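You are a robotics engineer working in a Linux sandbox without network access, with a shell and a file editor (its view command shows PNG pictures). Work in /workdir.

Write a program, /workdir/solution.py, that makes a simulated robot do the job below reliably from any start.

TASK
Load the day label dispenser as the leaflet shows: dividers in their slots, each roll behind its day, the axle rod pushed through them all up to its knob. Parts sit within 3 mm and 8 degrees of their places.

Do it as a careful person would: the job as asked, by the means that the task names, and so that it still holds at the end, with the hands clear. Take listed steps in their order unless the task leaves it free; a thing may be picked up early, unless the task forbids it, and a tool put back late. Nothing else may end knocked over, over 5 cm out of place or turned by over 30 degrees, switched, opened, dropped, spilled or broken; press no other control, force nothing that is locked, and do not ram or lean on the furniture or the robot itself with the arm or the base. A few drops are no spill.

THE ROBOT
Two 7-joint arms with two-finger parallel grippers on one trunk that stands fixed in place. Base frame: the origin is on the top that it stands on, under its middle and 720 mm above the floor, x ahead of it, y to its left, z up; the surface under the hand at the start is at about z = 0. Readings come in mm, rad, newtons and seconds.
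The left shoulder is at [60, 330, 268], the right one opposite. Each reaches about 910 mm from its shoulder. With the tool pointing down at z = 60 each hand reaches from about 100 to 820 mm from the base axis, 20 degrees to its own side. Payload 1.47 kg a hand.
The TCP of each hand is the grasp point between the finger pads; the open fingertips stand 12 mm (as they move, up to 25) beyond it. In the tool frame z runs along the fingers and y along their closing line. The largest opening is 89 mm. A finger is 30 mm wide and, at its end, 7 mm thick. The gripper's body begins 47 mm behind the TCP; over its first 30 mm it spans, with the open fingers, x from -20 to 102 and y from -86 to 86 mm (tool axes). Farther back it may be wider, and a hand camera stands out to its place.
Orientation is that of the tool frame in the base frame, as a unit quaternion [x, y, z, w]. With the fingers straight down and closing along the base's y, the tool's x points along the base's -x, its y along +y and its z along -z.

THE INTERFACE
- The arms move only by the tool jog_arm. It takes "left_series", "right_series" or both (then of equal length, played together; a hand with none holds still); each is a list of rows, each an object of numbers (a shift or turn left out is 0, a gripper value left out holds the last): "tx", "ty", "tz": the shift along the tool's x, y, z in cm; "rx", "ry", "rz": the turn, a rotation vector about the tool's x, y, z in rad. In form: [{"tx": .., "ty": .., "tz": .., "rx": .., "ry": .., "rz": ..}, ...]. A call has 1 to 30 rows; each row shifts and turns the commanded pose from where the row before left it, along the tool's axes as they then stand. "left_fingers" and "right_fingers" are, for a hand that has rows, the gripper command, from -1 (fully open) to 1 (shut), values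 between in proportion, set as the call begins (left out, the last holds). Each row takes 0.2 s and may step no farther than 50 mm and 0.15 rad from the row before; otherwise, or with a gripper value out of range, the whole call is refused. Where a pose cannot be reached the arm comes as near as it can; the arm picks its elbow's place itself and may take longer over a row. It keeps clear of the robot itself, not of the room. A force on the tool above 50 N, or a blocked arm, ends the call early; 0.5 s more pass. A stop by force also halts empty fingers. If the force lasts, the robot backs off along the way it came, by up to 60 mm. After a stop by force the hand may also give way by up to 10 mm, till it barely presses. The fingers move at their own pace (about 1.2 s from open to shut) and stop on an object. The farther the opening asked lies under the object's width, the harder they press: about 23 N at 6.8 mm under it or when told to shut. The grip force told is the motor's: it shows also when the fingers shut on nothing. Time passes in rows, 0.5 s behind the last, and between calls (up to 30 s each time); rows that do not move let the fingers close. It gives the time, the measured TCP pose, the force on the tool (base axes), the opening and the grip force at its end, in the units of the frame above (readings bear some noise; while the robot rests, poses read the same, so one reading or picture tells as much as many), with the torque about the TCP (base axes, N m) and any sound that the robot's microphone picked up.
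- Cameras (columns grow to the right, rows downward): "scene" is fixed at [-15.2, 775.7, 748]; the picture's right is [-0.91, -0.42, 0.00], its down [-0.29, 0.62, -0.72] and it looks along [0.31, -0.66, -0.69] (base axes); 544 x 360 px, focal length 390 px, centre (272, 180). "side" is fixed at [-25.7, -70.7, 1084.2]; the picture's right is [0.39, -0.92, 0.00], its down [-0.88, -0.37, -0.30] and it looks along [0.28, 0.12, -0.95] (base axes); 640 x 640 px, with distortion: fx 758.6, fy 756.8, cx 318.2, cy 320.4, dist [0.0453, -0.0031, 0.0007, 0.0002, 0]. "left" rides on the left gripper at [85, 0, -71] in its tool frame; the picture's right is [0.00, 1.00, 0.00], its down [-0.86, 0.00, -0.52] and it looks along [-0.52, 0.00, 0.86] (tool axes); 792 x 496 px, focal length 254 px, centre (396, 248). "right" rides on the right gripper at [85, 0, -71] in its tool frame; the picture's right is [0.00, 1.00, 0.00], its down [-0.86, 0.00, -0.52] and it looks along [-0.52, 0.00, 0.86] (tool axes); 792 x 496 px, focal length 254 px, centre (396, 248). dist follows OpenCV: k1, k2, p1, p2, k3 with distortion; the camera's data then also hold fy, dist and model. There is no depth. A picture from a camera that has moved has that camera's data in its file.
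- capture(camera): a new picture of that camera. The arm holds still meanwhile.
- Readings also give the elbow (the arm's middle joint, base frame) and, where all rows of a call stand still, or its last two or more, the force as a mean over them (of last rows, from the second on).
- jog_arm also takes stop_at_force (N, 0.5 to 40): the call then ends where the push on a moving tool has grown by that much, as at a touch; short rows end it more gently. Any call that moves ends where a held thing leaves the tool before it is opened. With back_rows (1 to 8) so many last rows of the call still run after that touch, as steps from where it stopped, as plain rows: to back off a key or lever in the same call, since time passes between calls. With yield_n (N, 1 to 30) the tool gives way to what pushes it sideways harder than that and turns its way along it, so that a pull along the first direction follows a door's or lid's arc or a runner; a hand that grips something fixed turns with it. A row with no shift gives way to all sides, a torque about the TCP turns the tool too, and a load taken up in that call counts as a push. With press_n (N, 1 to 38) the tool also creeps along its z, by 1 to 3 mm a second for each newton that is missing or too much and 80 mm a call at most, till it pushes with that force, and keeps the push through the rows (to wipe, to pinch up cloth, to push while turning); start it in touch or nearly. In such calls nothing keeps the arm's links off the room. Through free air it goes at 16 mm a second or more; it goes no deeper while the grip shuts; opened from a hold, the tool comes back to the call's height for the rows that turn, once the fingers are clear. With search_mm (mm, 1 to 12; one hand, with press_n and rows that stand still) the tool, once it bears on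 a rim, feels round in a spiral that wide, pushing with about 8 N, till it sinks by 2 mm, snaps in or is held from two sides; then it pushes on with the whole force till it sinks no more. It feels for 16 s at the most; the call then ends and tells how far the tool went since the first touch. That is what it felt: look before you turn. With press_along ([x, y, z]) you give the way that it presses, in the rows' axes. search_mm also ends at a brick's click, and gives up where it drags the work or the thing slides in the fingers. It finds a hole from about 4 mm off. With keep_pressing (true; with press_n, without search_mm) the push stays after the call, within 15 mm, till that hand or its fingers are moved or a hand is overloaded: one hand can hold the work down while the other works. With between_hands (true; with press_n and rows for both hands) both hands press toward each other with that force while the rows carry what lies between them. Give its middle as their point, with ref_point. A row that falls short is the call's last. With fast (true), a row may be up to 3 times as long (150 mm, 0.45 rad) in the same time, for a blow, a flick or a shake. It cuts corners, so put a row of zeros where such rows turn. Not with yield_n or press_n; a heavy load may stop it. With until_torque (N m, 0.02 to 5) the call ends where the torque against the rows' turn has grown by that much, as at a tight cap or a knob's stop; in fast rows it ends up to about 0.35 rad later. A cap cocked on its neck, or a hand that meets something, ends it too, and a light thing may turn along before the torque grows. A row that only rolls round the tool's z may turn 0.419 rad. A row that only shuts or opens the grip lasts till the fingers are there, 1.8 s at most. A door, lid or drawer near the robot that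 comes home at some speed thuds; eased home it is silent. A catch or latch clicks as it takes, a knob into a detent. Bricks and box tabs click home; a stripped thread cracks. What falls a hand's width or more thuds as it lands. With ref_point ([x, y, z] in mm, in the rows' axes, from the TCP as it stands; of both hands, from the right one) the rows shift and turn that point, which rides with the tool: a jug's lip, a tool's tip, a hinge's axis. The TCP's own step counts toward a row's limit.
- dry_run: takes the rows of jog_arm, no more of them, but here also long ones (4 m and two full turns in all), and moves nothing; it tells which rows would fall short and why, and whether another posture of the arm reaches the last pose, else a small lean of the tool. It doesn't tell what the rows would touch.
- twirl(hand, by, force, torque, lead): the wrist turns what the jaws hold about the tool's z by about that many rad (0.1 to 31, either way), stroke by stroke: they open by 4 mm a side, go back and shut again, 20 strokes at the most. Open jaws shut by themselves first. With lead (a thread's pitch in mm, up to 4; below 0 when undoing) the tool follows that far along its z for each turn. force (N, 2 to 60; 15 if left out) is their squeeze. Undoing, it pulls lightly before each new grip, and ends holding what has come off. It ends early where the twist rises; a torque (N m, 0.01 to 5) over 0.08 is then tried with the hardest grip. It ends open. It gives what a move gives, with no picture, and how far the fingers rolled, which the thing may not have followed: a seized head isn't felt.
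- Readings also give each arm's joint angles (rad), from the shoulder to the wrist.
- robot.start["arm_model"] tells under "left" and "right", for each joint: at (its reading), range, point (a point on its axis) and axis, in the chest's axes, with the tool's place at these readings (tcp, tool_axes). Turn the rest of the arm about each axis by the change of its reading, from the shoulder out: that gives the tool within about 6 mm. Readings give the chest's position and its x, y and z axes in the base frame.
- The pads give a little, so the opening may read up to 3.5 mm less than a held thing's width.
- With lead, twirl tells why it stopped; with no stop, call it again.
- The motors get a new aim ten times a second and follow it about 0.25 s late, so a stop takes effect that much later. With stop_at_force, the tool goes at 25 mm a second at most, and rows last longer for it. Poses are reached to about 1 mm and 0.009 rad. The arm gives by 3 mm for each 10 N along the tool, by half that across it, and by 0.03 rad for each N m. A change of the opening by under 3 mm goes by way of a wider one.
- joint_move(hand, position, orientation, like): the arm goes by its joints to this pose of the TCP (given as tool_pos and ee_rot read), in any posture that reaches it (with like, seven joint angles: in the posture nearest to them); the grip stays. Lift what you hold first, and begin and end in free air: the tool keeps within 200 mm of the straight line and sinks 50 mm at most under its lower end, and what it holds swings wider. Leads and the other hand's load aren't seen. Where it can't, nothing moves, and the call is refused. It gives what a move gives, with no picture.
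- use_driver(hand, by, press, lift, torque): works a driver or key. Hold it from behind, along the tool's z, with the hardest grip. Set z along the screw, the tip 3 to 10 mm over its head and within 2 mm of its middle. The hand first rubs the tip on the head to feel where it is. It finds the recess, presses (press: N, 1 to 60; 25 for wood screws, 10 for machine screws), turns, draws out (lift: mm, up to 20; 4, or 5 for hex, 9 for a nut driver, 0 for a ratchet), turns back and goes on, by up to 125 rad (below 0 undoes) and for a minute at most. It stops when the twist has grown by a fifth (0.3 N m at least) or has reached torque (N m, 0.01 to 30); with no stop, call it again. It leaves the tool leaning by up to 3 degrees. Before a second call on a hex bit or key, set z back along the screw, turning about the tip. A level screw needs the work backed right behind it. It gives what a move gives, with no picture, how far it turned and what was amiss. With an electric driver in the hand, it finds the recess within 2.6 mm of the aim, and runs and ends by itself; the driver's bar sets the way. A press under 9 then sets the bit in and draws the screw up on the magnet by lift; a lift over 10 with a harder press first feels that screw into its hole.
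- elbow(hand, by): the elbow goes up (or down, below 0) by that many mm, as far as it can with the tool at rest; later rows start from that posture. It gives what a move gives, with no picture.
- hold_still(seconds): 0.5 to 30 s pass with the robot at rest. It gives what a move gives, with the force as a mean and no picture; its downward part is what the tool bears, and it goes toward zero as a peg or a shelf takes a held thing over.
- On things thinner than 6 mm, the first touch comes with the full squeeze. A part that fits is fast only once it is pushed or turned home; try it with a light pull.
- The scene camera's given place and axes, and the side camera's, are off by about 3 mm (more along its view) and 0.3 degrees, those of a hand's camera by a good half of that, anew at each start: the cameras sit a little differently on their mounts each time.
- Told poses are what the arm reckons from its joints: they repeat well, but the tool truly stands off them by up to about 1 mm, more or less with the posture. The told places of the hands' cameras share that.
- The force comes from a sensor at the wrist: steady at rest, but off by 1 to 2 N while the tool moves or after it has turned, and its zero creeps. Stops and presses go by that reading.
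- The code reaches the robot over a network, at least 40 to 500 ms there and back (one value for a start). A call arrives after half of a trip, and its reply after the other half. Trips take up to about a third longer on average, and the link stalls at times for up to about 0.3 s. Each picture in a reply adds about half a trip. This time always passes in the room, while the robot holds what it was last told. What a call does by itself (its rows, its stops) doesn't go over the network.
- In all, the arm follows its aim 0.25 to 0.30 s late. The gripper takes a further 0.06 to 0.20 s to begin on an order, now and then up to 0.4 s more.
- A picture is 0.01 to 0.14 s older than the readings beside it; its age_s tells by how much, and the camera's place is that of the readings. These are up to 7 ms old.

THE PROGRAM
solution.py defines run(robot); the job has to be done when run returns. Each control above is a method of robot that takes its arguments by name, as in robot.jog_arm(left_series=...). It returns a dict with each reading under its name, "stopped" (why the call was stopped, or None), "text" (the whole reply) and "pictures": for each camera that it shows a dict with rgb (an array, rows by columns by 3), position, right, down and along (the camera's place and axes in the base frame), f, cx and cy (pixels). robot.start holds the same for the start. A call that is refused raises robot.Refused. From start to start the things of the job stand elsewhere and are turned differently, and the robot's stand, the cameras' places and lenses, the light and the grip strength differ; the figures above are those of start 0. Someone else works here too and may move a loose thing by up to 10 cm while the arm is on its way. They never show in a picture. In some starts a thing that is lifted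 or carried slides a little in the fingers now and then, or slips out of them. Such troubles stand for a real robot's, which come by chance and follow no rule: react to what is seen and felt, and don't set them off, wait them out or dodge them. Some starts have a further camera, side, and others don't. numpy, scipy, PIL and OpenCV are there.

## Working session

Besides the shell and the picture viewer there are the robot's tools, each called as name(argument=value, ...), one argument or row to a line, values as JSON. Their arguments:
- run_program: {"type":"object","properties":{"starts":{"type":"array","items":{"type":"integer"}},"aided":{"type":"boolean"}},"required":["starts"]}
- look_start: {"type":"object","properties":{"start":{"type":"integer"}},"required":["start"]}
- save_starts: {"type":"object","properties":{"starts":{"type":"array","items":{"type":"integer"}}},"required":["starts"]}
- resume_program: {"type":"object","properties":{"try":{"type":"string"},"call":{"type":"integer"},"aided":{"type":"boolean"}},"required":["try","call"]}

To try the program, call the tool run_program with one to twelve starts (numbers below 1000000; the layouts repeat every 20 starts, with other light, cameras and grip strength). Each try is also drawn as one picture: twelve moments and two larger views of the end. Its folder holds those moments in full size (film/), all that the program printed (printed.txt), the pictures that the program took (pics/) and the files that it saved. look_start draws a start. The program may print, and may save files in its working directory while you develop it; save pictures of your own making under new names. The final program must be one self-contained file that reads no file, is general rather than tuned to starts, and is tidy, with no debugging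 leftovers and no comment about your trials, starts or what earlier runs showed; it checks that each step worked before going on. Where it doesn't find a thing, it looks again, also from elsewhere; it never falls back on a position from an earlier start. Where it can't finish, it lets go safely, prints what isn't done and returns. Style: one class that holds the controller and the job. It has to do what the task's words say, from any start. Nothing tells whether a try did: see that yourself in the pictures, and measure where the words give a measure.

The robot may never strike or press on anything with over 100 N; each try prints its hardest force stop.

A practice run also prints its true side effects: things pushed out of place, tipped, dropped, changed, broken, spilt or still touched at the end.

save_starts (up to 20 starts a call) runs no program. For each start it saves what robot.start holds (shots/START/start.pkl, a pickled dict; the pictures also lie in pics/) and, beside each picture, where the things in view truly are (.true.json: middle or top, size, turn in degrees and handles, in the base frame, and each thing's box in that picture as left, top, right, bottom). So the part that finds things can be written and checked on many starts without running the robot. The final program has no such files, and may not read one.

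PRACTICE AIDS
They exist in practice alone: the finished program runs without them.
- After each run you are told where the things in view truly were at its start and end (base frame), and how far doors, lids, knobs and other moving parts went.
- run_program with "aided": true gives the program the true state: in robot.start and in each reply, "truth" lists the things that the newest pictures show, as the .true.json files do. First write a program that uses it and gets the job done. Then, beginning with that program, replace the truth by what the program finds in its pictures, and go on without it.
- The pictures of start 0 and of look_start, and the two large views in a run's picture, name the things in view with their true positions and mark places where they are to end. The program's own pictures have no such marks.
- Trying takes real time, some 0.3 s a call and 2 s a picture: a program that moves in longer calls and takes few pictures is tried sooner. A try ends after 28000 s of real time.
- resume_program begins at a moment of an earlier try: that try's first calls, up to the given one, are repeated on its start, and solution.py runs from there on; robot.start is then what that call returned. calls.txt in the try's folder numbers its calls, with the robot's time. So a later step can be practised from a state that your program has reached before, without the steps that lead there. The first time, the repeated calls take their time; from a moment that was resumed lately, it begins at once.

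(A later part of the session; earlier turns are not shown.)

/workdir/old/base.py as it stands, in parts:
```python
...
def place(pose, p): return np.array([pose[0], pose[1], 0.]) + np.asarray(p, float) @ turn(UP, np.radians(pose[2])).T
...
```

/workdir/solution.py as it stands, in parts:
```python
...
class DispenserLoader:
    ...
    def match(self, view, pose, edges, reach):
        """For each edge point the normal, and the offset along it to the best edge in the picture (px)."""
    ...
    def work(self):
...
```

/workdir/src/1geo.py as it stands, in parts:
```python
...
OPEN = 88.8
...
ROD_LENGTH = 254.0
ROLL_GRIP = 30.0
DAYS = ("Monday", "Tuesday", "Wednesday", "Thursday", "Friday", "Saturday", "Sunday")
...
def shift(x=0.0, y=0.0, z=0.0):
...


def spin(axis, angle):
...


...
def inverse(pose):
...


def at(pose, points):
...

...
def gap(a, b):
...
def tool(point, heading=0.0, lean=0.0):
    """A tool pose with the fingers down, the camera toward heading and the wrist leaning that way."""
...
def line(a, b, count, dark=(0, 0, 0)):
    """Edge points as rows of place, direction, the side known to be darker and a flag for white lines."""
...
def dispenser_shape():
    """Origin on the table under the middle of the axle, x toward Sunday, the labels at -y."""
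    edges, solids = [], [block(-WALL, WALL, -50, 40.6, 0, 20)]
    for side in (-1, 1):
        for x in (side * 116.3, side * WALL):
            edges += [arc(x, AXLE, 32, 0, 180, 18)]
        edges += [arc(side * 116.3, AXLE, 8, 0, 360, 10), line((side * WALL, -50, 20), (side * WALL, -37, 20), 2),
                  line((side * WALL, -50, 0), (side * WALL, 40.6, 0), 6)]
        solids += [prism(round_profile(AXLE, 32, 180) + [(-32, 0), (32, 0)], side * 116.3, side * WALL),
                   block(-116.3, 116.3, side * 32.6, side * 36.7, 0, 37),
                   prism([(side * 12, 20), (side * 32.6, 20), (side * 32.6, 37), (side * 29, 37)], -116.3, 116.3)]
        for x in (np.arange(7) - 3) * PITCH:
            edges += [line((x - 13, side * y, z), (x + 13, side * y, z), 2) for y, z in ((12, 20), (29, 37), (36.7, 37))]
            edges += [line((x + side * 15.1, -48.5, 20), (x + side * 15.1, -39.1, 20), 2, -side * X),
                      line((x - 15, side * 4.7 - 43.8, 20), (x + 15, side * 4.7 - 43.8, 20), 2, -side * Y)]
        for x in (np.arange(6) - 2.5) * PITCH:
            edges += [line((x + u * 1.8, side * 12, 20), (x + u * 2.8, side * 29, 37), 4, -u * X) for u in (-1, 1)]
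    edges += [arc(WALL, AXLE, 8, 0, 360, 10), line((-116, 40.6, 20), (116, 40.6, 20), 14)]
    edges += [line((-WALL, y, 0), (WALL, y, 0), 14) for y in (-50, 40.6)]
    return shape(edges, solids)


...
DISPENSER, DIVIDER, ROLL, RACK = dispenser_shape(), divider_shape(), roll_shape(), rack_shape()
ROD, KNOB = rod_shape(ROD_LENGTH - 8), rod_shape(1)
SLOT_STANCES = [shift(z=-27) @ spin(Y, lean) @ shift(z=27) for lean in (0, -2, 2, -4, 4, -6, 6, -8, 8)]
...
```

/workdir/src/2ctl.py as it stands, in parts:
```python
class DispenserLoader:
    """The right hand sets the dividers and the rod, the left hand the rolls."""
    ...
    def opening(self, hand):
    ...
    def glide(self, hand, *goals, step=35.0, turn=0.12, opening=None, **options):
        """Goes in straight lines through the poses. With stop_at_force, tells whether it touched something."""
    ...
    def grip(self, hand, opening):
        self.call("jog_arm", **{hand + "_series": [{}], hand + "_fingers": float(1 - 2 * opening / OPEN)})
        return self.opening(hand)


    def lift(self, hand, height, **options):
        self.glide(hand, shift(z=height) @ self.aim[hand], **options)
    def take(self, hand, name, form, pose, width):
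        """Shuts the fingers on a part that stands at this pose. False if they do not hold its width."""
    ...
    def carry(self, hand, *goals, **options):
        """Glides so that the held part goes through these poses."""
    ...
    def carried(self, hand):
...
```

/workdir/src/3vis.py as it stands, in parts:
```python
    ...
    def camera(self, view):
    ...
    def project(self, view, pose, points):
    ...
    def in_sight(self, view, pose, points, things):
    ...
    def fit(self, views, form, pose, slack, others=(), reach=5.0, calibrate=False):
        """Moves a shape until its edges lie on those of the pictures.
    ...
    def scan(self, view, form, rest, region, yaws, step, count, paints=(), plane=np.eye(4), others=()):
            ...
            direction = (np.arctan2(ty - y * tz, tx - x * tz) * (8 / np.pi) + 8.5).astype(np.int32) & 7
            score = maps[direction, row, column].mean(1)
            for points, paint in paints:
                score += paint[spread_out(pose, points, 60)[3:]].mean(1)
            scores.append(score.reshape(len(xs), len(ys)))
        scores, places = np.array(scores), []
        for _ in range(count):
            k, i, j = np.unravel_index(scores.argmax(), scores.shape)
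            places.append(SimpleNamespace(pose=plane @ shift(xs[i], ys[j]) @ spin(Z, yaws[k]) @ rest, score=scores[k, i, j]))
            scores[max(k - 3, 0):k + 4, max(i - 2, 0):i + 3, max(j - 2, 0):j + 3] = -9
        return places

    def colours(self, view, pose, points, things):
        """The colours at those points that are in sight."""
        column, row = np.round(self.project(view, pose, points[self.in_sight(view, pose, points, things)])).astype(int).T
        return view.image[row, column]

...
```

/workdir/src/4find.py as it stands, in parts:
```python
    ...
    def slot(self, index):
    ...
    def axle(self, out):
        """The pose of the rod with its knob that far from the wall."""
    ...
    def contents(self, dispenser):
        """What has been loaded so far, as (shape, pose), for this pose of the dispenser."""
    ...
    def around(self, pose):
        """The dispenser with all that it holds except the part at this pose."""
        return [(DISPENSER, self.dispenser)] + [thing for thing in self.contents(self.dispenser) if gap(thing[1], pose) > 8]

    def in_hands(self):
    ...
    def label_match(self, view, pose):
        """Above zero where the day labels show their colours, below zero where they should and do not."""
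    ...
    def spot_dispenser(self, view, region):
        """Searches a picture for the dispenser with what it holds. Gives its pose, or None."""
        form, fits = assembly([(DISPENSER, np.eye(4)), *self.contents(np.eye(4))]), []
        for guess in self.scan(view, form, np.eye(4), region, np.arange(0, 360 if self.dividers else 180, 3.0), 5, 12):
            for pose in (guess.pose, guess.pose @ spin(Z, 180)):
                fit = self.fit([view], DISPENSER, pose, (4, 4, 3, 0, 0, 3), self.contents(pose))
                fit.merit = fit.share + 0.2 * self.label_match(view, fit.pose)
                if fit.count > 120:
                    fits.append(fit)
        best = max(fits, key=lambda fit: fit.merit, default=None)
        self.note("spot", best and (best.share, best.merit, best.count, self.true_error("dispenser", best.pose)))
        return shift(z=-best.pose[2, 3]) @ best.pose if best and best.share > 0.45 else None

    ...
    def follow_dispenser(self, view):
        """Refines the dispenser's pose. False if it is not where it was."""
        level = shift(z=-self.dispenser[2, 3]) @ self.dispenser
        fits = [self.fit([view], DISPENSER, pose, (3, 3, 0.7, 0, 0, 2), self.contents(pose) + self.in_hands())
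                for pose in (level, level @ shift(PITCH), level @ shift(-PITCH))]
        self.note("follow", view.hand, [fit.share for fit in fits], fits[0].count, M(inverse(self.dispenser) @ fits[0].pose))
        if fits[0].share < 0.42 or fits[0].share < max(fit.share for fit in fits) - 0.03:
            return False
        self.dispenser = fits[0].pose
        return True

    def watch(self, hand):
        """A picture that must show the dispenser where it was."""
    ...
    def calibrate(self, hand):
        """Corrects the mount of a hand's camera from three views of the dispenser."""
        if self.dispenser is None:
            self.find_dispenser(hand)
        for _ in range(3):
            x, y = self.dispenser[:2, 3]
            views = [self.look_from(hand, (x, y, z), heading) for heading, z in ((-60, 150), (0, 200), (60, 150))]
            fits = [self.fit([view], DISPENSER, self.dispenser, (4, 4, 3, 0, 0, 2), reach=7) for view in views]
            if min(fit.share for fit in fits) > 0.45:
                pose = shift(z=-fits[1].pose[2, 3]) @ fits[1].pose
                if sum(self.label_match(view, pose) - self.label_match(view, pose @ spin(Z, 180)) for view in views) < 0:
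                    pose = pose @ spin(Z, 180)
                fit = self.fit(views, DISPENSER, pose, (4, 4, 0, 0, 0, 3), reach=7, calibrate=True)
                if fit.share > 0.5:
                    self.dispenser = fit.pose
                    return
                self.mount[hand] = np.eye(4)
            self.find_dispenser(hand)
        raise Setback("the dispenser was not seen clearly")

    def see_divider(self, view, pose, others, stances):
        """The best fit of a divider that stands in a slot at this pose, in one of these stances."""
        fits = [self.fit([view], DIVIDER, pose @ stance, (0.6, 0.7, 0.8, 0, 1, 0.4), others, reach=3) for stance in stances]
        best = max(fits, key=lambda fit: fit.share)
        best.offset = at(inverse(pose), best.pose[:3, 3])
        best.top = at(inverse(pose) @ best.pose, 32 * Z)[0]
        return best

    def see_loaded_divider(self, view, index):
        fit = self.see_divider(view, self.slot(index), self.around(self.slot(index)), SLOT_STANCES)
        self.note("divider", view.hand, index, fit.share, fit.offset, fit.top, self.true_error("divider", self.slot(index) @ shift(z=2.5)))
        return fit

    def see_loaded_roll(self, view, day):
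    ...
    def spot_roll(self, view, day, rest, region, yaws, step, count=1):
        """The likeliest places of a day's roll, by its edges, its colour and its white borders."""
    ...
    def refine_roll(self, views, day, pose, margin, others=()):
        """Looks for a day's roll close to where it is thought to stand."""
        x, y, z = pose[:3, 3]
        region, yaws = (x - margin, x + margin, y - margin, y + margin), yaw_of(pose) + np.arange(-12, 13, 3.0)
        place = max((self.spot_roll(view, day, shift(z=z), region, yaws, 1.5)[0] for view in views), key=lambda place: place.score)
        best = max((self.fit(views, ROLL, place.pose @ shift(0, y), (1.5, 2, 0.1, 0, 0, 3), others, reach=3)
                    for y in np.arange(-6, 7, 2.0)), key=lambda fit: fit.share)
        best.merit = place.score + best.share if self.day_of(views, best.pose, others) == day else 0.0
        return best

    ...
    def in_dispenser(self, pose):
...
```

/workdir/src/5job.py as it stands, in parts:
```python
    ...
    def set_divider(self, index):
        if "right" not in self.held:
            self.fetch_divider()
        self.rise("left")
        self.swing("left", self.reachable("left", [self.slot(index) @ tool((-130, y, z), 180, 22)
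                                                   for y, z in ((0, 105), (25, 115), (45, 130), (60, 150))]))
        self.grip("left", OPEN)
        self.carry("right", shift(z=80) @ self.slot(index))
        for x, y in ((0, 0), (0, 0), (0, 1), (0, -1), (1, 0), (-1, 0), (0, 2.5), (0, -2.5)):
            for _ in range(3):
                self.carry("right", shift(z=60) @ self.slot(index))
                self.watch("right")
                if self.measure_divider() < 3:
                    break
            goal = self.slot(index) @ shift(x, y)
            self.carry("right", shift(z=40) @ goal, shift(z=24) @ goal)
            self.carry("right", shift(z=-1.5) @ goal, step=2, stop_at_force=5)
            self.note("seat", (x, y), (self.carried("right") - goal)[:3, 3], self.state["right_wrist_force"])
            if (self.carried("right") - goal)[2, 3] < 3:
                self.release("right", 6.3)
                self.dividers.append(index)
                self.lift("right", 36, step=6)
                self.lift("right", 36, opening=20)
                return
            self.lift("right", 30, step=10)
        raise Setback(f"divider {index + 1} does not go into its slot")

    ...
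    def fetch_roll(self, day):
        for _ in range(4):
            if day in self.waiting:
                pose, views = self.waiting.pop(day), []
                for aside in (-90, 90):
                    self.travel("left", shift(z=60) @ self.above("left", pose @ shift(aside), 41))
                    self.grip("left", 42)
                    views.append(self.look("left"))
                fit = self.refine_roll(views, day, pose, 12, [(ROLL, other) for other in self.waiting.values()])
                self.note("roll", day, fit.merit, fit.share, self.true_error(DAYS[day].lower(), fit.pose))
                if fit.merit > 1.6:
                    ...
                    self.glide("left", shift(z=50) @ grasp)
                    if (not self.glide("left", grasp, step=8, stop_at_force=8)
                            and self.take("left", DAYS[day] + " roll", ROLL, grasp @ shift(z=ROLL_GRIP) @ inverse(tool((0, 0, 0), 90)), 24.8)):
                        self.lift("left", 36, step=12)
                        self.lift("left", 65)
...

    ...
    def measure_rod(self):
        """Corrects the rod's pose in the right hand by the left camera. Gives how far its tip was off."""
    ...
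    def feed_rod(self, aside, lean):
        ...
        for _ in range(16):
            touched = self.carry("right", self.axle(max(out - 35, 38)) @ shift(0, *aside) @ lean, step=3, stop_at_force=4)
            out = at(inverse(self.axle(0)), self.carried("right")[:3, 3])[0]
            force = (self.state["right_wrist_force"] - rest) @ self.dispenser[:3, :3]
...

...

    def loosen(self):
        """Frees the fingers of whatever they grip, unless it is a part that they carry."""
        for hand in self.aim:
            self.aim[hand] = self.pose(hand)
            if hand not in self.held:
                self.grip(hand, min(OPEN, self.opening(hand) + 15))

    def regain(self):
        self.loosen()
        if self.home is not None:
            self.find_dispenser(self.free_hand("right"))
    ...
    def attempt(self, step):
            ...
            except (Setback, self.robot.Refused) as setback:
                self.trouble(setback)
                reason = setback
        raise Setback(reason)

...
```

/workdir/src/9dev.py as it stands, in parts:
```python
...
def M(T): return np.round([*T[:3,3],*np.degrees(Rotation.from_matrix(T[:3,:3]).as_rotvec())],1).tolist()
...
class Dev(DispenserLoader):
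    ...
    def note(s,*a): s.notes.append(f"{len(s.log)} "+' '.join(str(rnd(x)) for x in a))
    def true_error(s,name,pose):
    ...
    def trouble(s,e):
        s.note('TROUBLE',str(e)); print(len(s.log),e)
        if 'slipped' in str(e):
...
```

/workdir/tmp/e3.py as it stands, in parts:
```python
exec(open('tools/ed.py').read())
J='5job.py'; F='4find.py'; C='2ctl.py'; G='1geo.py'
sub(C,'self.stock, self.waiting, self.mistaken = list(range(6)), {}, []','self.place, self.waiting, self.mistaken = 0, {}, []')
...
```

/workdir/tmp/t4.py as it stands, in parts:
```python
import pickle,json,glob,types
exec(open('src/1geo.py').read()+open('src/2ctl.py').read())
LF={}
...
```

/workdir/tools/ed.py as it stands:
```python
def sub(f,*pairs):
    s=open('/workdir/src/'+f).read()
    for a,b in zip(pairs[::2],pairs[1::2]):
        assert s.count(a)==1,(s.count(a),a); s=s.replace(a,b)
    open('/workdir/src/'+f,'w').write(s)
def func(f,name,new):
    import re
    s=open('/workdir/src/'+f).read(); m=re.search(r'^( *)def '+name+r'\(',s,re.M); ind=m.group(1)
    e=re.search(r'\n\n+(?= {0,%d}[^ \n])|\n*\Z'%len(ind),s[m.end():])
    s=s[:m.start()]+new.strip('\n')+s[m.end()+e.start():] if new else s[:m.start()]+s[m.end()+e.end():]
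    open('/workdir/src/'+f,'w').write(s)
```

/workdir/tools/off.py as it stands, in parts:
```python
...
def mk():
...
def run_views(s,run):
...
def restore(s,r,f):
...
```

```bash
cd /workdir; cat runs/024*/notes.txt | grep " placed " | awk '{print $4}' | sort -n | uniq -c | awk '{printf "%s:%s ",$2,$1}'; echo; echo divider shares; cat runs/024*/notes.txt | grep -E " divider (left|right)" | awk '{print $5}' | sort -n | head -12 | tr '\n' ' '; echo; echo follow; cat runs/024*/notes.txt | grep -E " follow " | sed 's/[][,]//g' | awk '{print $4, $4-($5>$6?$5:$6)}' | sort -n | head -12 | tr '\n' ';'; echo;  cat runs/024*/notes.txt | grep -E " follow " | sed 's/[][,]//g' | awk '{print $4-($5>$6?$5:$6)}' | sort -n | head -8 | tr '\n' ';'; echo; echo roll; cat runs/024*/notes.txt | grep -E "^[0-9]+ roll " | awk '{print $4}' | sort -n | head -8 | tr '\n' ' '; echo; echo knob;  cat runs/024*/notes.txt | grep -E "^[0-9]+ knob " | awk '{print $3,$6,$7}' | tr '\n' ';'; echo; echo rack; cat runs/024*/notes.txt | grep -E "^[0-9]+ rack " | awk '{print $4,$6}' | sort -n | head -5 | tr '\n' ';'; cat runs/024*/notes.txt | grep -E "^[0-9]+ find rack " | awk '{print $4,$5}' | sort -n | head -5 | tr '\n' ';'; echo; echo spot;  cat runs/024*/notes.txt | grep -E "^[0-9]+ spot " | cut -c1-30 | tr '\n' ';'
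```

```text
0.0:47 0.01:10 0.02:7 0.03:4 0.04:1 0.05:3 0.24:2 0.25:1 0.29:2 0.3:5 0.31:6 0.32:7 0.33:8 0.34:10 0.35:6 0.36:15 0.37:8 0.38:18 0.39:20 0.4:12 0.41:11 0.42:16 0.43:11 0.44:8 0.45:8 0.46:11 0.47:9 0.48:6 0.49:7 0.5:3 0.51:2 0.52:2 0.53:1 0.54:2 
divider shares
0.43 0.43 0.44 0.45 0.46 0.47 0.49 0.49 0.5 0.51 0.52 0.52 
follow
0.44 0.14;0.46 0.12;0.46 0.12;0.47 0.09;0.47 0.16;0.48 0.13;0.48 0.16;0.48 0.17;0.48 0.18;0.49 0.12;0.49 0.14;0.49 0.14;
0.07;0.09;0.1;0.11;0.11;0.12;0.12;0.12;
roll
1.94 1.98 2.02 2.04 2.05 2.05 2.06 2.1 
knob
0.57 15.18 38.46;0.6 15.39 0.03;0.59 18.55 38.06;0.43 12.31 -0.2;0.63 19.94 36.43;0.41 11.85 1.46;0.63 12.78 38.02;0.49 9.94 1.56;0.37 18.59 37.87;0.36 14.6 1.47;0.61 15.15 37.95;0.6 11.37 0.06;0.57 25.44 39.0;0.62 19.84 -0.17;0.61 14.23 38.55;0.45 12.02 -1.02;0.61 25.62 38.09;0.57 17.94 -0.29;0.59 21.38 36.94;0.55 14.93 -0.22;
rack
0.44 0.76;0.47 0.66;0.47 0.75;0.48 0.72;0.49 0.69;0.8 163;0.8 169;0.82 156;0.82 157;0.83 176;
spot
4 spot [0.83, 0.96, 346, [[0.9;5 spot [0.83, 0.93, 344, [[-0.;206 spot [0.69, 0.81, 274, [[-;5 spot [0.81, 1.01, 346, [[-1.;5 spot [0.8, 0.99, 346, [[-0.6;4 spot [0.8, 1.0, 346, [[-0.5,;180 spot [0.65, 0.77, 295, [[-;5 spot [0.82, 0.94, 332, [[-2.;4 spot [0.74, 0.93, 329, [[1.0;5 spot [0.86, 1.06, 311, [[-1.;4 spot [0.72, 0.84, 278, [[2.4;5 spot [0.78, 0.97, 342, [[0.9;
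```

```bash
cd /workdir; cat > tmp/t_f.py <<'E'
exec(open('tools/off.py').read())
s=mk(); rng=np.random.default_rng(0); pos=[];neg=[];ax=[]
for run in sorted(glob.glob('runs/024*')):
    V=[v for v in run_views(s,run) if 'watch' in v[0]]
    for tag,f,r,h in V[::5]:
        v=restore(s,r,f); D=s.dispenser.copy()
        sh=lambda p:s.fit([v],DISPENSER,p,(3,3,0.7,0,0,2),s.contents(p)+s.in_hands()).share
        pos.append((round(sh(D),2),run[-2:],r['n'],tag.split(':')[0],tag.split()[-3]))
        for k in range(4):
            a=rng.uniform(0,6.3); d=rng.uniform(20,100); neg.append(sh(D@shift(d*np.cos(a),d*np.sin(a))@spin(Z,rng.uniform(-15,15))))
        ax.append(sh(D@shift(rng.choice([-1,1])*rng.uniform(10,25),rng.uniform(-2,2))))
print(sorted(pos)[:10]); print(np.percentile(neg,[50,90,99,100]),np.percentile(ax,[50,90,100]))
E
time python3 tmp/t_f.py; grep -E " follow .*\[0\.4[0-7]" runs/024*/notes.txt | cut -c1-100
```

```text
[(0.48, '76', 330, 'load_roll', 'set_roll:980'), (0.48, '76', 445, 'inspect', 'inspect:1130'), (0.49, '76', 294, 'load_roll', 'open_bay:939'), (0.5, '74', 439, 'inspect', 'inspect:1130'), (0.5, '76', 379, 'inspect', 'inspect:1130'), (0.51, '73', 443, 'inspect', 'inspect:1130'), (0.51, '74', 373, 'inspect', 'inspect:1130'), (0.52, '74', 271, 'load_roll', 'set_roll:980'), (0.52, '76', 369, 'inspect', 'centre_roll:1007'), (0.53, '76', 232, 'load_roll', 'open_bay:939')]
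[0.08768996 0.16377467 0.25221467 0.3902439 ] [0.26351947 0.38169041 0.46451613]
runs/024_start76/notes.txt:221 follow left [0.44, 0.3, 0.23] 147 [0.3, 0.1, 0.2, -0.0, 0.0, -0.4]
runs/024_start76/notes.txt:240 follow left [0.47, 0.31, 0.26] 198 [0.1, -0.1, -0.1, -0.0, -0.0, -0.1
runs/024_start76/notes.txt:267 follow left [0.46, 0.34, 0.3] 199 [0.0, -0.0, 0.1, -0.0, -0.0, 0.1]
runs/024_start76/notes.txt:447 follow left [0.46, 0.34, 0.3] 145 [0.1, -0.0, 0.2, -0.0, -0.0, -0.2]
runs/024_start76/notes.txt:453 follow left [0.47, 0.38, 0.3] 147 [-0.2, 0.1, 0.2, -0.0, 0.0, -0.1]
real	0m11.783s
user	0m11.716s
sys	0m0.148s
```

```bash
cd /workdir; sed -i 's/Setback/RuntimeError/g' src/*.py; python3 - <<'E'
exec(open('tools/ed.py').read())
s=open('src/1geo.py').read(); print(repr(s[-150:])); print(repr(open('src/2ctl.py').read()[:120]))
E
cat > tools/final.py <<'E'
import glob,re
src=''.join(open(f).read() for f in sorted(glob.glob('/workdir/src/[1-8]*.py')))
src=''.join(l for l in src.splitlines(True) if not re.match(r'\s*self\.(note|trouble)\(',l))
src=src.rstrip('\n')+'\n\n\ndef run(robot):\n    DispenserLoader(robot).work()\n'
open('/workdir/solution.py','w').write(src)
for n,l in enumerate(src.split('\n'),1):
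    if len(l)>120: print(n,len(l),l.strip()[:70])
print(len(src.split('\n')),'lines')
E
python3 tools/final.py; python3 -m pyflakes solution.py
```

```text
' np.array([(x, y, 0) for x in (-7, 0, 7) for y in (-34, -31, 31, 34)], float)\n\n\nclass RuntimeError(Exception):\n    """A step cannot be finished."""\n\n\n'
'class DispenserLoader:\n    """The right hand sets the dividers and the rod, the left hand the rolls."""\n\n    def __init_'
132 121 edges += [line((x - 13, side * y, z), (x + 13, side * y, z), 2) for y,
556 125 places.append(SimpleNamespace(pose=plane @ shift(xs[i], ys[j]) @ spin(
562 121 column, row = np.round(self.project(view, pose, points[self.in_sight(v
610 124 return [(DISPENSER, self.dispenser)] + [thing for thing in self.conten
675 121 if sum(self.label_match(view, pose) - self.label_match(view, pose @ sp
687 124 fits = [self.fit([view], DIVIDER, pose @ stance, (0.6, 0.7, 0.8, 0, 1,
737 131 place = max((self.spot_roll(view, day, shift(z=z), region, yaws, 1.5)[
953 143 and self.take("left", DAYS[day] + " roll", ROLL, grasp @ shift(z=ROLL_
1039 122 touched = self.carry("right", self.axle(max(out - 35, 38)) @ shift(0, 
1177 lines
python3.13: No module named pyflakes
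```

```bash
cd /workdir; cat > tmp/e4.py <<'E'
exec(open('tools/ed.py').read())
J='5job.py'; F='4find.py'; C='2ctl.py'; G='1geo.py'; V='3vis.py'
sub(G,'class RuntimeError(Exception):\n    """A step cannot be finished."""\n\n\n','',
'''            edges += [line((x - 13, side * y, z), (x + 13, side * y, z), 2) for y, z in ((12, 20), (29, 37), (36.7, 37))]
''','''            edges += [line((x - 13, side * y, z), (x + 13, side * y, z), 2)
                      for y, z in ((12, 20), (29, 37), (36.7, 37))]
''')
sub(C,'''"""The right hand sets the dividers and the rod, the left hand the rolls."""''','''"""The right hand sets the dividers and the rod, the left hand the rolls. A step that fails raises RuntimeError."""''',
'''        return self.opening(hand)


    def lift''','''        return self.opening(hand)

    def lift''')
sub(V,'''            places.append(SimpleNamespace(pose=plane @ shift(xs[i], ys[j]) @ spin(Z, yaws[k]) @ rest, score=scores[k, i, j]))
''','''            pose = plane @ shift(xs[i], ys[j]) @ spin(Z, yaws[k]) @ rest
            places.append(SimpleNamespace(pose=pose, score=scores[k, i, j]))
''','''        column, row = np.round(self.project(view, pose, points[self.in_sight(view, pose, points, things)])).astype(int).T
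''','''        visible = points[self.in_sight(view, pose, points, things)]
        column, row = np.round(self.project(view, pose, visible)).astype(int).T
''')
sub(F,'''        return [(DISPENSER, self.dispenser)] + [thing for thing in self.contents(self.dispenser) if gap(thing[1], pose) > 8]
''','''        parts = [(form, place) for form, place in self.contents(self.dispenser) if gap(place, pose) > 8]
        return [(DISPENSER, self.dispenser), *parts]
''','''                if sum(self.label_match(view, pose) - self.label_match(view, pose @ spin(Z, 180)) for view in views) < 0:
                    pose = pose @ spin(Z, 180)
''','''                pose = max(pose, pose @ spin(Z, 180), key=lambda way: sum(self.label_match(view, way) for view in views))
'''.replace("view in views))\n","view in views))\n").replace("pose = max(pose, pose @ spin(Z, 180), key=lambda way: sum(self.label_match(view, way) for view in views))","pose = max(pose, pose @ spin(Z, 180),\n                           key=lambda way: sum(self.label_match(view, way) for view in views))"),
'''        fits = [self.fit([view], DIVIDER, pose @ stance, (0.6, 0.7, 0.8, 0, 1, 0.4), others, reach=3) for stance in stances]
        best = max(fits, key=lambda fit: fit.share)
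''','''        best = max((self.fit([view], DIVIDER, pose @ stance, (0.6, 0.7, 0.8, 0, 1, 0.4), others, reach=3)
                    for stance in stances), key=lambda fit: fit.share)
''','''        place = max((self.spot_roll(view, day, shift(z=z), region, yaws, 1.5)[0] for view in views), key=lambda place: place.score)
''','''        place = max((self.spot_roll(view, day, shift(z=z), region, yaws, 1.5)[0] for view in views),
                    key=lambda place: place.score)
''','if fits[0].share < 0.42 or fits[0].share < max(fit.share for fit in fits) - 0.03:','if fits[0].share < max(0.34, max(fit.share for fit in fits) - 0.03):',
'if best and best.share > 0.45 else None','if best and best.share > 0.42 else None',
'''        fit = self.see_divider(view, self.slot(index), self.around(self.slot(index)), SLOT_STANCES)
        self.note("divider", view.hand, index, fit.share, fit.offset, fit.top, self.true_error("divider", self.slot(index) @ shift(z=2.5)))
        return fit
''','''        return self.see_divider(view, self.slot(index), self.around(self.slot(index)), SLOT_STANCES)
''','''        best.top = at(inverse(pose) @ best.pose, 32 * Z)[0]
''','''        best.top = at(inverse(pose) @ best.pose, 32 * Z)[0]
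        self.note("divider", view.hand, best.share, best.offset, best.top, self.true_error("divider", pose @ shift(z=2.5)))
''')
sub(J,'''                    if (not self.glide("left", grasp, step=8, stop_at_force=8)
                            and self.take("left", DAYS[day] + " roll", ROLL, grasp @ shift(z=ROLL_GRIP) @ inverse(tool((0, 0, 0), 90)), 24.8)):
''','''                    gripped = grasp @ shift(z=ROLL_GRIP) @ inverse(tool((0, 0, 0), 90))
                    if (not self.glide("left", grasp, step=8, stop_at_force=8)
                            and self.take("left", DAYS[day] + " roll", ROLL, gripped, 24.8)):
''','''            touched = self.carry("right", self.axle(max(out - 35, 38)) @ shift(0, *aside) @ lean, step=3, stop_at_force=4)
''','''            goal = self.axle(max(out - 35, 38)) @ shift(0, *aside) @ lean
            touched = self.carry("right", goal, step=3, stop_at_force=4)
''','''                self.trouble(setback)
''','''                self.trouble(setback)
                print(f"Setback: {setback}.")
''','for x, y in ((0, 0), (0, 0), (0, 1), (0, -1), (1, 0), (-1, 0), (0, 2.5), (0, -2.5)):','for x, y in ((0, 0), (0, 0), (0, -1), (0, 1), (1, 0), (-1, 0), (0, -2.5), (0, 2.5)):')
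func(J,'loosen','''    def loosen(self):
        """Frees the fingers of whatever they grip, unless it is a part that can be lifted."""
        for hand in self.aim:
            self.aim[hand] = self.pose(hand)
            load = self.held.get(hand)
            if load and load.form is ROD and self.in_dispenser(self.carried(hand) @ shift(-ROD_LENGTH)):
                del self.held[hand]
            if hand not in self.held:
                self.grip(hand, min(OPEN, self.opening(hand) + 15))
''')
sub('9dev.py',"; print(len(s.log),e)","")
E
python3 tmp/e4.py; python3 tools/final.py; python3 -c "import solution"; sed -n '/# Preparing/,$p' solution.py
```

```text
1182 lines
    # Preparing

    def survey(self):
        for hand, side in (("right", -1), ("left", 1)):
            x, y, z = self.aim[hand][:3, 3]
            raised = shift(z=max(0, 350 - z)) @ self.aim[hand]
            self.glide(hand, raised, shift(min(x, 330) - x, side * max(side * y, 200) - y) @ raised)
        self.calibrate("right")
        self.find_rack()
        self.calibrate("left")
        self.find_rolls()

    def square_up(self):
        """Sets the dispenser down between cradle and rack, with its Sunday end toward the rod."""
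        hand = self.free_hand("right")
        rack_edge = at(self.rack, [(-150, -55, 0), (-150, 135, 0)])[:, 1].max()
        cradle_edge = min((pose[1, 3] - 30 for pose in self.waiting.values()), default=rack_edge + 320)
        if self.home is None:
            self.home = shift(240, (rack_edge + cradle_edge) / 2) @ spin(Z, -90)
        for _ in range(5):
            turn = wrap(yaw_of(self.home) - yaw_of(self.dispenser))
            if gap(self.home, self.dispenser) < 25 and abs(turn) < 8:
                return
            outward = np.degrees(np.arctan2(*(self.dispenser[:2, 3] - self.shoulder(hand))[::-1]))
            heading = 0 if abs(wrap(yaw_of(self.dispenser) + turn / 2 - outward)) < 90 else 180
            hold = inverse(self.dispenser) @ self.reachable(
                hand, [self.dispenser @ tool((x, 0, 41), heading) for x in (0, 35, -35, 70, -70)])
            self.travel(hand, shift(z=110) @ self.dispenser @ hold)
            self.grip(hand, OPEN)
            if self.follow_dispenser(self.look(hand)):
                self.slide_dispenser(hand, hold)
            if not self.follow_dispenser(self.look(hand)):
                self.find_dispenser(hand)
        raise RuntimeError("the dispenser could not be turned toward the rod")

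    def slide_dispenser(self, hand, hold):
        """Takes part of the dispenser's weight and slides it to its working place."""
        start = self.dispenser @ hold
        self.glide(hand, shift(z=50) @ start)
        if not self.glide(hand, start, step=8, stop_at_force=8) and 68 < self.grip(hand, 0) < 78:
            turn = wrap(yaw_of(self.home) - yaw_of(self.dispenser))
            there = shift(*(self.home - self.dispenser)[:2, 3], 6.5) @ self.dispenser
            self.glide(hand, shift(z=6.5) @ start, there @ hold, step=10)
            self.glide(hand, there @ spin(Z, turn / 2) @ hold, there @ spin(Z, turn) @ hold, turn=0.06)
            self.lift(hand, -6.5, step=3)
            self.dispenser = self.aim[hand] @ inverse(hold)
        self.grip(hand, OPEN)
        self.lift(hand, 110)

    # The dividers

    def fetch_divider(self):
        hold = tool((0, -4, 0), 90, 20) @ shift(z=-28)
        for _ in range(7):
            self.travel("right", self.seat() @ shift(-35, 0, 72) @ hold)
            view = self.look("right")
            rack = self.fit([view], RACK, self.rack, (3, 3, 0.7, 0, 0, 2))
            self.rack = rack.pose
            fit = self.see_divider(view, self.seat(), [(RACK, self.rack)], RACK_STANCES)
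            if rack.share > 0.35 and fit.share > 0.45:
                divider = self.seat() @ shift(*fit.offset)
                self.glide("right", shift(z=50) @ divider @ hold, opening=20)
                if (not self.glide("right", divider @ hold, step=8, stop_at_force=8)
                        and self.take("right", "divider", DIVIDER, divider, 3.0)):
                    self.lift("right", 20, step=10)
                    self.lift("right", 72)
                    self.place += 1
                    return
                self.grip("right", 20)
            self.place += 1
            self.find_rack()
        raise RuntimeError("no divider could be taken from the rack")

    def measure_divider(self):
        """Corrects the divider's pose in the right hand by the left camera. Gives how far its foot was off."""
        view, load = self.look("left"), self.held["right"]
        fingers = finger_shape(load.width)
        hiding = [(fingers, self.pose("right")), *self.in_hands(), *self.contents(self.dispenser)]
        seen = self.fit([view], DISPENSER, self.dispenser, (0.5, 2, 2, 0, 0, 0.1), hiding)
        hand = seen.pose @ inverse(self.dispenser) @ self.pose("right")
        expected, others = hand @ load.pose, [(fingers, hand), (DISPENSER, seen.pose), *self.contents(seen.pose)]
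        guesses = self.scan(view, DIVIDER, spin(Y, -90), (-12, 20, -14, 14), np.arange(-24, 25, 3.0), 2, 6,
                            plane=expected @ spin(Y, 90), others=others)
        fits = [self.fit([view], DIVIDER, pose, (0.3, 2, 2, 3, 0, 0), others, reach=3)
                for pose in [expected] + [guess.pose for guess in guesses]]
        best = max(fits, key=lambda fit: fit.hits * (1 - 0.5 * abs(fit.pose[:3, 1] @ expected[:3, 2])))
        change = inverse(expected) @ best.pose
        change[0, 3] = 0
        if best.share < 0.35:
            return 0.0
        load.pose = load.pose @ change
        return gap(change @ shift(z=-27), shift(z=-27))

    def set_divider(self, index):
        if "right" not in self.held:
            self.fetch_divider()
        self.rise("left")
        self.swing("left", self.reachable("left", [self.slot(index) @ tool((-130, y, z), 180, 22)
                                                   for y, z in ((0, 105), (25, 115), (45, 130), (60, 150))]))
        self.grip("left", OPEN)
        self.carry("right", shift(z=80) @ self.slot(index))
        for x, y in ((0, 0), (0, 0), (0, -1), (0, 1), (1, 0), (-1, 0), (0, -2.5), (0, 2.5)):
            for _ in range(3):
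                self.carry("right", shift(z=60) @ self.slot(index))
                self.watch("right")
                if self.measure_divider() < 3:
                    break
            goal = self.slot(index) @ shift(x, y)
            self.carry("right", shift(z=40) @ goal, shift(z=24) @ goal)
            self.carry("right", shift(z=-1.5) @ goal, step=2, stop_at_force=5)
            if (self.carried("right") - goal)[2, 3] < 3:
                self.release("right", 6.3)
                self.dividers.append(index)
                self.lift("right", 36, step=6)
                self.lift("right", 36, opening=20)
                return
            self.lift("right", 30, step=10)
        raise RuntimeError(f"divider {index + 1} does not go into its slot")

    def check_divider(self, index):
        for aside in (-35, 35):
            self.travel("right", self.above("right", self.slot(index) @ shift(aside), 100))
            fit = self.see_loaded_divider(self.watch("right"), index)
            if fit.share > 0.45 and fit.offset[2] < 3:
                return
        raise RuntimeError(f"divider {index + 1} is not seen in its slot")

    def load_divider(self, index):
        if index not in self.dividers:
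            self.set_divider(index)
        self.check_divider(index)

    def straighten(self, hand, index, bias):
        """Pinches a loaded divider by its top and leaves that top so far toward Sunday."""
        pinch = self.above(hand, self.slot(index) @ shift(bias), 53.2)
        self.glide(hand, shift(z=20) @ pinch, opening=24)
        if not self.glide(hand, pinch, step=4, stop_at_force=4):
            self.grip(hand, 0)
            self.grip(hand, 6.5)
        self.lift(hand, 12, step=3)
        self.lift(hand, 35)

    # The rolls

    def open_bay(self, day):
        """Stands up the dividers of a bay that lean into it."""
        hand = self.free_hand("left")
        for bias in (0.5, 1.2, 1.9, 2.6, 3.3, None):
            self.travel(hand, self.above(hand, self.bay(day), 100))
            view = self.watch(hand)
            leaning = [(index, side) for index, side in ((day - 1, -1), (day, 1))
                       if index in self.dividers and side * self.see_loaded_divider(view, index).top < -1.6]
            if not leaning:
                return
            if bias is None:
                raise RuntimeError(f"the dividers keep leaning into the {DAYS[day]} bay")
            for index, side in leaning:
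                self.straighten(hand, index, side * bias)

    def fetch_roll(self, day):
        for _ in range(4):
            if day in self.waiting:
                pose, views = self.waiting.pop(day), []
                for aside in (-90, 90):
                    self.travel("left", shift(z=60) @ self.above("left", pose @ shift(aside), 41))
                    self.grip("left", 42)
                    views.append(self.look("left"))
                fit = self.refine_roll(views, day, pose, 12, [(ROLL, other) for other in self.waiting.values()])
                if fit.merit > 1.6:
                    pose = shift(*fit.pose[:3, 3]) @ spin(Z, yaw_of(fit.pose))
                    grasp = self.above("left", pose, ROLL_GRIP)
                    self.glide("left", shift(z=50) @ grasp)
                    gripped = grasp @ shift(z=ROLL_GRIP) @ inverse(tool((0, 0, 0), 90))
                    if (not self.glide("left", grasp, step=8, stop_at_force=8)
                            and self.take("left", DAYS[day] + " roll", ROLL, gripped, 24.8)):
                        self.lift("left", 36, step=12)
                        self.lift("left", 65)
                        return
                    self.grip("left", 42)
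                self.mistaken.append((day, pose))
            self.find_rolls()
        raise RuntimeError(f"the {DAYS[day]} roll could not be taken from the cradle")

    def set_roll(self, day):
        self.open_bay(day)
        if "left" not in self.held:
            self.fetch_roll(day)
        self.park("right")
        drop = shift(z=58.5 - ROLL_GRIP)
        self.glide("left", shift(z=60) @ self.above("left", self.bay(day) @ drop, ROLL_GRIP))
        self.watch("left")
        goal = self.above("left", self.bay(day) @ drop, ROLL_GRIP)
        self.glide("left", shift(z=50) @ goal)
        self.glide("left", goal, step=4, stop_at_force=4)
        if gap(goal, self.pose("left")) > 4:
            raise RuntimeError(f"the {DAYS[day]} roll does not go into its bay")
        self.release("left", 28.5)
        self.lift("left", 45)

    def slide_roll(self, day, offset):
        """Pinches a loaded roll across with the corners of the fingers and slides it to the middle of its bay."""
        hold = tool((0, 0, 8), 180, -45) @ shift(15, 0, -finger_reach(50))
        self.travel("left", shift(z=50) @ self.bay(day) @ hold)
        self.grip("left", 76)
        self.watch("left")
        start, end = (self.bay(day) @ shift(x) @ hold for x in (offset / 2, -offset / 2))
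        if not self.glide("left", start, step=6, stop_at_force=5) and self.grip("left", 44) < 57:
            self.glide("left", shift(z=1.5) @ start, shift(z=1.5) @ end, end, step=1.5, stop_at_force=5)
        self.grip("left", 70)
        self.lift("left", 50, step=10)

    def centre_roll(self, day):
        """Makes sure that the day's roll sits in the middle of its bay. False if it is not there."""
        for limit in (1.6, 1.6, 1.6, 2.8):
            self.travel("left", self.above("left", self.bay(day), 105))
            offset = self.see_loaded_roll(self.watch("left"), day)
            if offset is None or abs(offset) < limit:
                return offset is not None
            self.slide_roll(day, offset)
        raise RuntimeError(f"the {DAYS[day]} roll stays at the side of its bay")

    def load_roll(self, day):
        if "left" in self.held or not self.centre_roll(day):
            self.set_roll(day)
            if not self.centre_roll(day):
                raise RuntimeError(f"the {DAYS[day]} roll is not seen in its bay")
        self.rolls.append(day)

    # The rod

    def fetch_rod(self):
        hold = tool((-19, 0, 10), 180)
        view = self.find_rack()
        rod = self.fit([view], ROD, self.rack @ shift(115, 94.3, 28), (4, 2, 0.5, 0, 0.3, 1), [(RACK, self.rack)]).pose
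        self.travel("right", shift(z=100) @ rod @ hold)
        self.grip("right", 60)
        fit = self.fit([self.look("right")], ROD, rod, (3, 2, 0.5, 0, 0.3, 0.5), [(RACK, self.rack)])
        if fit.share < 0.4:
            raise RuntimeError("the rod is not seen in the rack")
        rod = shift(*fit.pose[:3, 3]) @ spin(Z, yaw_of(fit.pose))
        self.glide("right", shift(z=40) @ rod @ hold, opening=30)
        if self.glide("right", rod @ hold, step=8, stop_at_force=8) or not self.take("right", "rod", ROD, rod, 8.2):
            self.grip("right", 30)
            raise RuntimeError("the rod could not be taken from the rack")
        self.lift("right", 20, step=8)
        self.lift("right", 30)

    def measure_rod(self):
        """Corrects the rod's pose in the right hand by the left camera. Gives how far its tip was off."""
        view, expected = self.watch("left"), self.carried("right")
        fits = [self.fit([view], ROD, expected @ shift(-19) @ spin(Y, tilt) @ shift(19), (0.5, 0.2, 1, 0, 0.5, 0.1),
                         self.around(expected), reach=3) for tilt in np.arange(-9, 4, 0.75)]
        best = max(fits, key=lambda fit: fit.hits)
        self.held["right"].pose = inverse(self.pose("right")) @ best.pose
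        return gap(best.pose @ shift(-ROD_LENGTH), expected @ shift(-ROD_LENGTH))

    def feed_rod(self, aside, lean):
        """Pushes the rod along the axle and gives way to side forces. Gives how far it still stands out."""
        rest, out = np.array(self.state["right_wrist_force"]), ROD_LENGTH + 15
        for _ in range(16):
            goal = self.axle(max(out - 35, 38)) @ shift(0, *aside) @ lean
            touched = self.carry("right", goal, step=3, stop_at_force=4)
            out = at(inverse(self.axle(0)), self.carried("right")[:3, 3])[0]
            force = (self.state["right_wrist_force"] - rest) @ self.dispenser[:3, :3]
            if out < 42 or touched and np.linalg.norm(force[1:]) < max(1.5, 0.7 * force[0]):
                break
            aside = aside + 0.2 * force[1:]
        return out

    def insert_rod(self):
        lean, clear = spin(X, -20), ROD_LENGTH + 15
        if "right" not in self.held:
            self.fetch_rod()
        self.carry("right", shift(z=25) @ self.axle(clear) @ lean, step=20)
        self.rise("left")
        self.swing("left", self.dispenser @ tool((100, -25, 130), -90, 5))
        self.grip("left", OPEN)
        for aside in np.array([(0, 0), (0, 0), (0, 2.5), (0, -2.5), (2.5, 0), (-2.5, 0)], float):
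            self.carry("right", self.axle(clear) @ lean, step=10)
            for _ in range(3):
                error = self.measure_rod()
                self.carry("right", self.axle(clear) @ shift(0, *aside) @ lean, step=10, turn=0.03)
                if error < 1.5:
                    break
            self.swing("left", self.dispenser @ tool((-100, -25, 200), -90, 5))
            out = self.feed_rod(aside, lean)
            if out < 110:
                self.release("right", 30)
                self.lift("right", 50)
                return
            self.carry("right", self.carried("right") @ shift(clear - out), step=6)
            self.swing("left", self.dispenser @ tool((100, -25, 130), -90, 5))
        raise RuntimeError("the rod does not go through the dispenser")

    def see_knob(self):
        """How far the black knob of the inserted rod stands from the wall."""
        self.travel("right", self.above("right", self.axle(10), 110))
        self.grip("right", OPEN)
        view = self.watch("right")
        face = np.array([(x, y, 0) for x in np.arange(0.5, 20) for y in (-8, -6, 6, 8)])
        outs = np.arange(0, 120.0)
        brightness = [np.log(self.colours(view, self.axle(out), face, []).max(1) + 20).mean() for out in outs]
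        best = max((self.fit([view], KNOB, self.axle(outs[np.argmin(brightness)] + x), (2, 1.5, 1, 0, 0, 0),
                             [(DISPENSER, self.dispenser)], reach=3) for x in (0, -2, 2)), key=lambda fit: fit.hits)
        out = at(inverse(self.axle(0)), best.pose[:3, 3])[0]
        if best.share < 0.25 or min(brightness) > np.log(80):
            raise RuntimeError("the knob of the rod is not seen")
        return out

    def push_rod(self):
        """Pushes the rod home with the shut fingers behind its knob."""
        push, out = tool((35, 0, 18), 180), self.see_knob()
        for force in (4, 6, 8):
            start = self.axle(out + 12) @ push
            self.travel("right", shift(z=60) @ start)
            self.grip("right", 0)
            if not self.glide("right", start, step=8, stop_at_force=5):
                self.glide("right", self.axle(-6) @ push, step=3, stop_at_force=force)
            self.glide("right", self.aim["right"] @ shift(-10))
            out = self.see_knob()
            if out < 2.5:
                return
        raise RuntimeError(f"the knob of the rod stays {out:.0f} mm from the wall")

    # The whole job

    def inspect(self):
        """Looks at each roll and each divider once more and sets right those that have shifted."""
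        for day in self.rolls:
            if not self.centre_roll(day):
                raise RuntimeError(f"the {DAYS[day]} roll is not seen in its bay")
        for index in self.dividers:
            for bias in (0.0, 0.7, 1.4, None):
                self.travel("left", self.above("left", self.slot(index), 105))
                fit = self.see_loaded_divider(self.watch("left"), index)
                if abs(fit.top) < 4.6:
                    break
                if bias is None:
                    raise RuntimeError(f"divider {index + 1} keeps leaning")
                self.straighten("left", index, -np.sign(fit.top) * bias)

    def loosen(self):
        """Frees the fingers of whatever they grip, unless it is a part that can be lifted."""
        for hand in self.aim:
            self.aim[hand] = self.pose(hand)
            load = self.held.get(hand)
            if load and load.form is ROD and self.in_dispenser(self.carried(hand) @ shift(-ROD_LENGTH)):
                del self.held[hand]
            if hand not in self.held:
                self.grip(hand, min(OPEN, self.opening(hand) + 15))

    def regain(self):
        self.loosen()
        if self.home is not None:
            self.find_dispenser(self.free_hand("right"))
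            self.square_up()

    def attempt(self, step):
        """Does a step. After a setback it finds the dispenser again, sets it right and starts the step anew."""
        for again in range(4):
            try:
                if again:
                    self.regain()
                return step()
            except (RuntimeError, self.robot.Refused) as setback:
                print(f"Setback: {setback}.")
                reason = setback
        raise RuntimeError(reason)

    def let_go(self, hand):
        """Puts back what the hand still holds and takes the hand out of the way."""
        self.aim[hand] = self.pose(hand)
        if hand in self.held:
            load = self.held[hand]
            self.travel(hand, shift(z=90) @ load.source)
            self.glide(hand, load.source, step=5, stop_at_force=4)
            self.release(hand, load.width + 12)
        self.park(hand)

    def work(self):
        steps = [("find the things", self.survey), ("turn the dispenser toward the rod", self.square_up),
                 *[(f"load divider {index + 1}", partial(self.load_divider, index)) for index in range(6)],
                 *[(f"load the {DAYS[day]} roll", partial(self.load_roll, day)) for day in range(7)],
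                 ("line up the parts", self.inspect), ("insert the rod", self.insert_rod),
                 ("push the rod up to its knob", self.push_rod), ("check all parts", self.inspect)]
        try:
            while steps:
                self.attempt(steps[0][1])
                del steps[0]
            print("The dispenser is loaded.")
        except Exception as error:
            print(f"Stopped: {error}. Not done: {'; '.join(name for name, _ in steps)}.")
            with suppress(RuntimeError, self.robot.Refused):
                self.loosen()
        for hand in self.aim:
            try:
                self.let_go(hand)
            except (RuntimeError, self.robot.Refused) as setback:
                print(f"The {hand} hand is not clear: {setback}.")


def run(robot):
    DispenserLoader(robot).work()
```

```bash
cd /workdir; cat > tmp/e5.py <<'E'
exec(open('tools/ed.py').read())
func('5job.py','measure_rod','''    def measure_rod(self):
        """Corrects the rod's pose in the right hand by the left camera. Gives how far its tip was off."""
        view, expected = self.watch("left"), self.carried("right")
        stances = [shift(-19, 0, -sunk) @ spin(Y, tilt) @ shift(19)
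                   for sunk in (0, 3, 6, 9) for tilt in np.arange(-9, 4, 0.75)]
        best = max((self.fit([view], ROD, expected @ stance, (0.5, 0.2, 1, 0, 0.5, 0.1), self.around(expected), reach=3)
                    for stance in stances), key=lambda fit: fit.hits)
        self.note("held rod", best.share, best.count, M(inverse(expected) @ best.pose), self.true_error("rod", best.pose @ shift(-117)))
        if best.share < 0.35:
            return 0.0
        self.held["right"].pose = inverse(self.pose("right")) @ best.pose
        return gap(best.pose @ shift(-ROD_LENGTH), expected @ shift(-ROD_LENGTH))
''')
E
python3 tmp/e5.py; cat > tmp/t_rod.py <<'E'
exec(open('tools/off.py').read())
s=mk()
for run in sorted(glob.glob('runs/024*')):
    for tag,f,r,h in [v for v in run_views(s,run) if 'measure_rod' in v[0]][:1]:
        out=[]
        for dz,t in((0,0),(4,0),(7.5,0),(6,3)):
            v=restore(s,r,f); s.look=lambda h:v
            s.held['right'].pose=s.held['right'].pose@shift(-19,0,dz)@spin(Y,t)@shift(19)
            t0=time.time(); s.measure_rod(); P_=s.carried('right')
            out.append((np.round(at(inverse(s.axle(0)),at(P_,[0,0,0]))[1:],1).tolist(),np.round(at(inverse(s.axle(0)),at(P_,[-254,0,0]))[1:],1).tolist(),s.notes[-1].split()[3]))
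        print(run[-2:],round(time.time()-t0,1),*out)
E
python3 tmp/t_rod.py
```

```text
67 0.5 ([-0.5, -1.5], [0.5, -0.4], '0.72') ([-0.5, -1.4], [0.5, -0.3], '0.74') ([-0.5, -1.4], [0.6, -0.0], '0.72') ([-0.5, -1.5], [0.5, -0.4], '0.73')
68 0.5 ([0.3, 1.6], [-1.1, 0.6], '0.77') ([0.4, 2.0], [-1.1, 0.4], '0.81') ([0.4, 2.0], [-1.2, 0.4], '0.81') ([0.3, 1.6], [-1.1, 0.6], '0.77')
69 0.5 ([-1.5, -0.8], [-0.3, 0.1], '0.78') ([-1.5, -0.6], [-0.3, 0.0], '0.76') ([-1.4, -0.4], [-0.3, -0.2], '0.76') ([-1.5, -0.8], [-0.3, 0.1], '0.78')
70 0.5 ([-0.3, -2.2], [0.2, 0.8], '0.74') ([-0.2, -1.9], [0.2, 0.7], '0.77') ([-0.2, -1.8], [0.1, 0.7], '0.74') ([-0.3, -2.2], [0.2, 0.8], '0.73')
71 0.5 ([0.5, -0.8], [0.6, -0.9], '0.77') ([0.5, -0.7], [0.6, -1.0], '0.78') ([0.5, -1.0], [0.7, -0.8], '0.78') ([0.3, -1.5], [0.8, -0.6], '0.76')
72 0.5 ([-1.2, -2.1], [-0.2, -1.7], '0.69') ([-1.0, -1.6], [-0.4, -2.2], '0.72') ([-1.1, -2.1], [-0.2, -1.9], '0.69') ([-1.2, -2.3], [-0.2, -1.9], '0.73')
73 0.5 ([0.9, 0.6], [-0.8, -0.8], '0.56') ([1.0, 0.8], [-0.9, -0.9], '0.56') ([1.0, 0.9], [-0.9, -1.0], '0.56') ([3.3, 7.0], [2.4, 7.9], '0.64')
74 0.5 ([-0.7, 1.6], [-0.7, 0.6], '0.6') ([-0.8, 1.5], [-0.6, 1.1], '0.7') ([-0.5, 2.3], [-1.0, -0.1], '0.6') ([-0.7, 1.4], [-0.6, 0.9], '0.62')
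75 0.5 ([-0.2, 1.2], [1.0, 0.9], '0.84') ([-0.2, 1.3], [0.9, 0.9], '0.84') ([-0.1, 1.4], [0.9, 0.8], '0.85') ([-0.2, 1.2], [1.0, 0.9], '0.83')
76 0.5 ([-1.9, 0.7], [-0.2, -0.2], '0.58') ([-1.8, 1.0], [-0.3, -0.4], '0.59') ([-1.6, 1.5], [-0.7, -1.4], '0.58') ([-1.8, 1.0], [-0.4, -0.6], '0.62')
```

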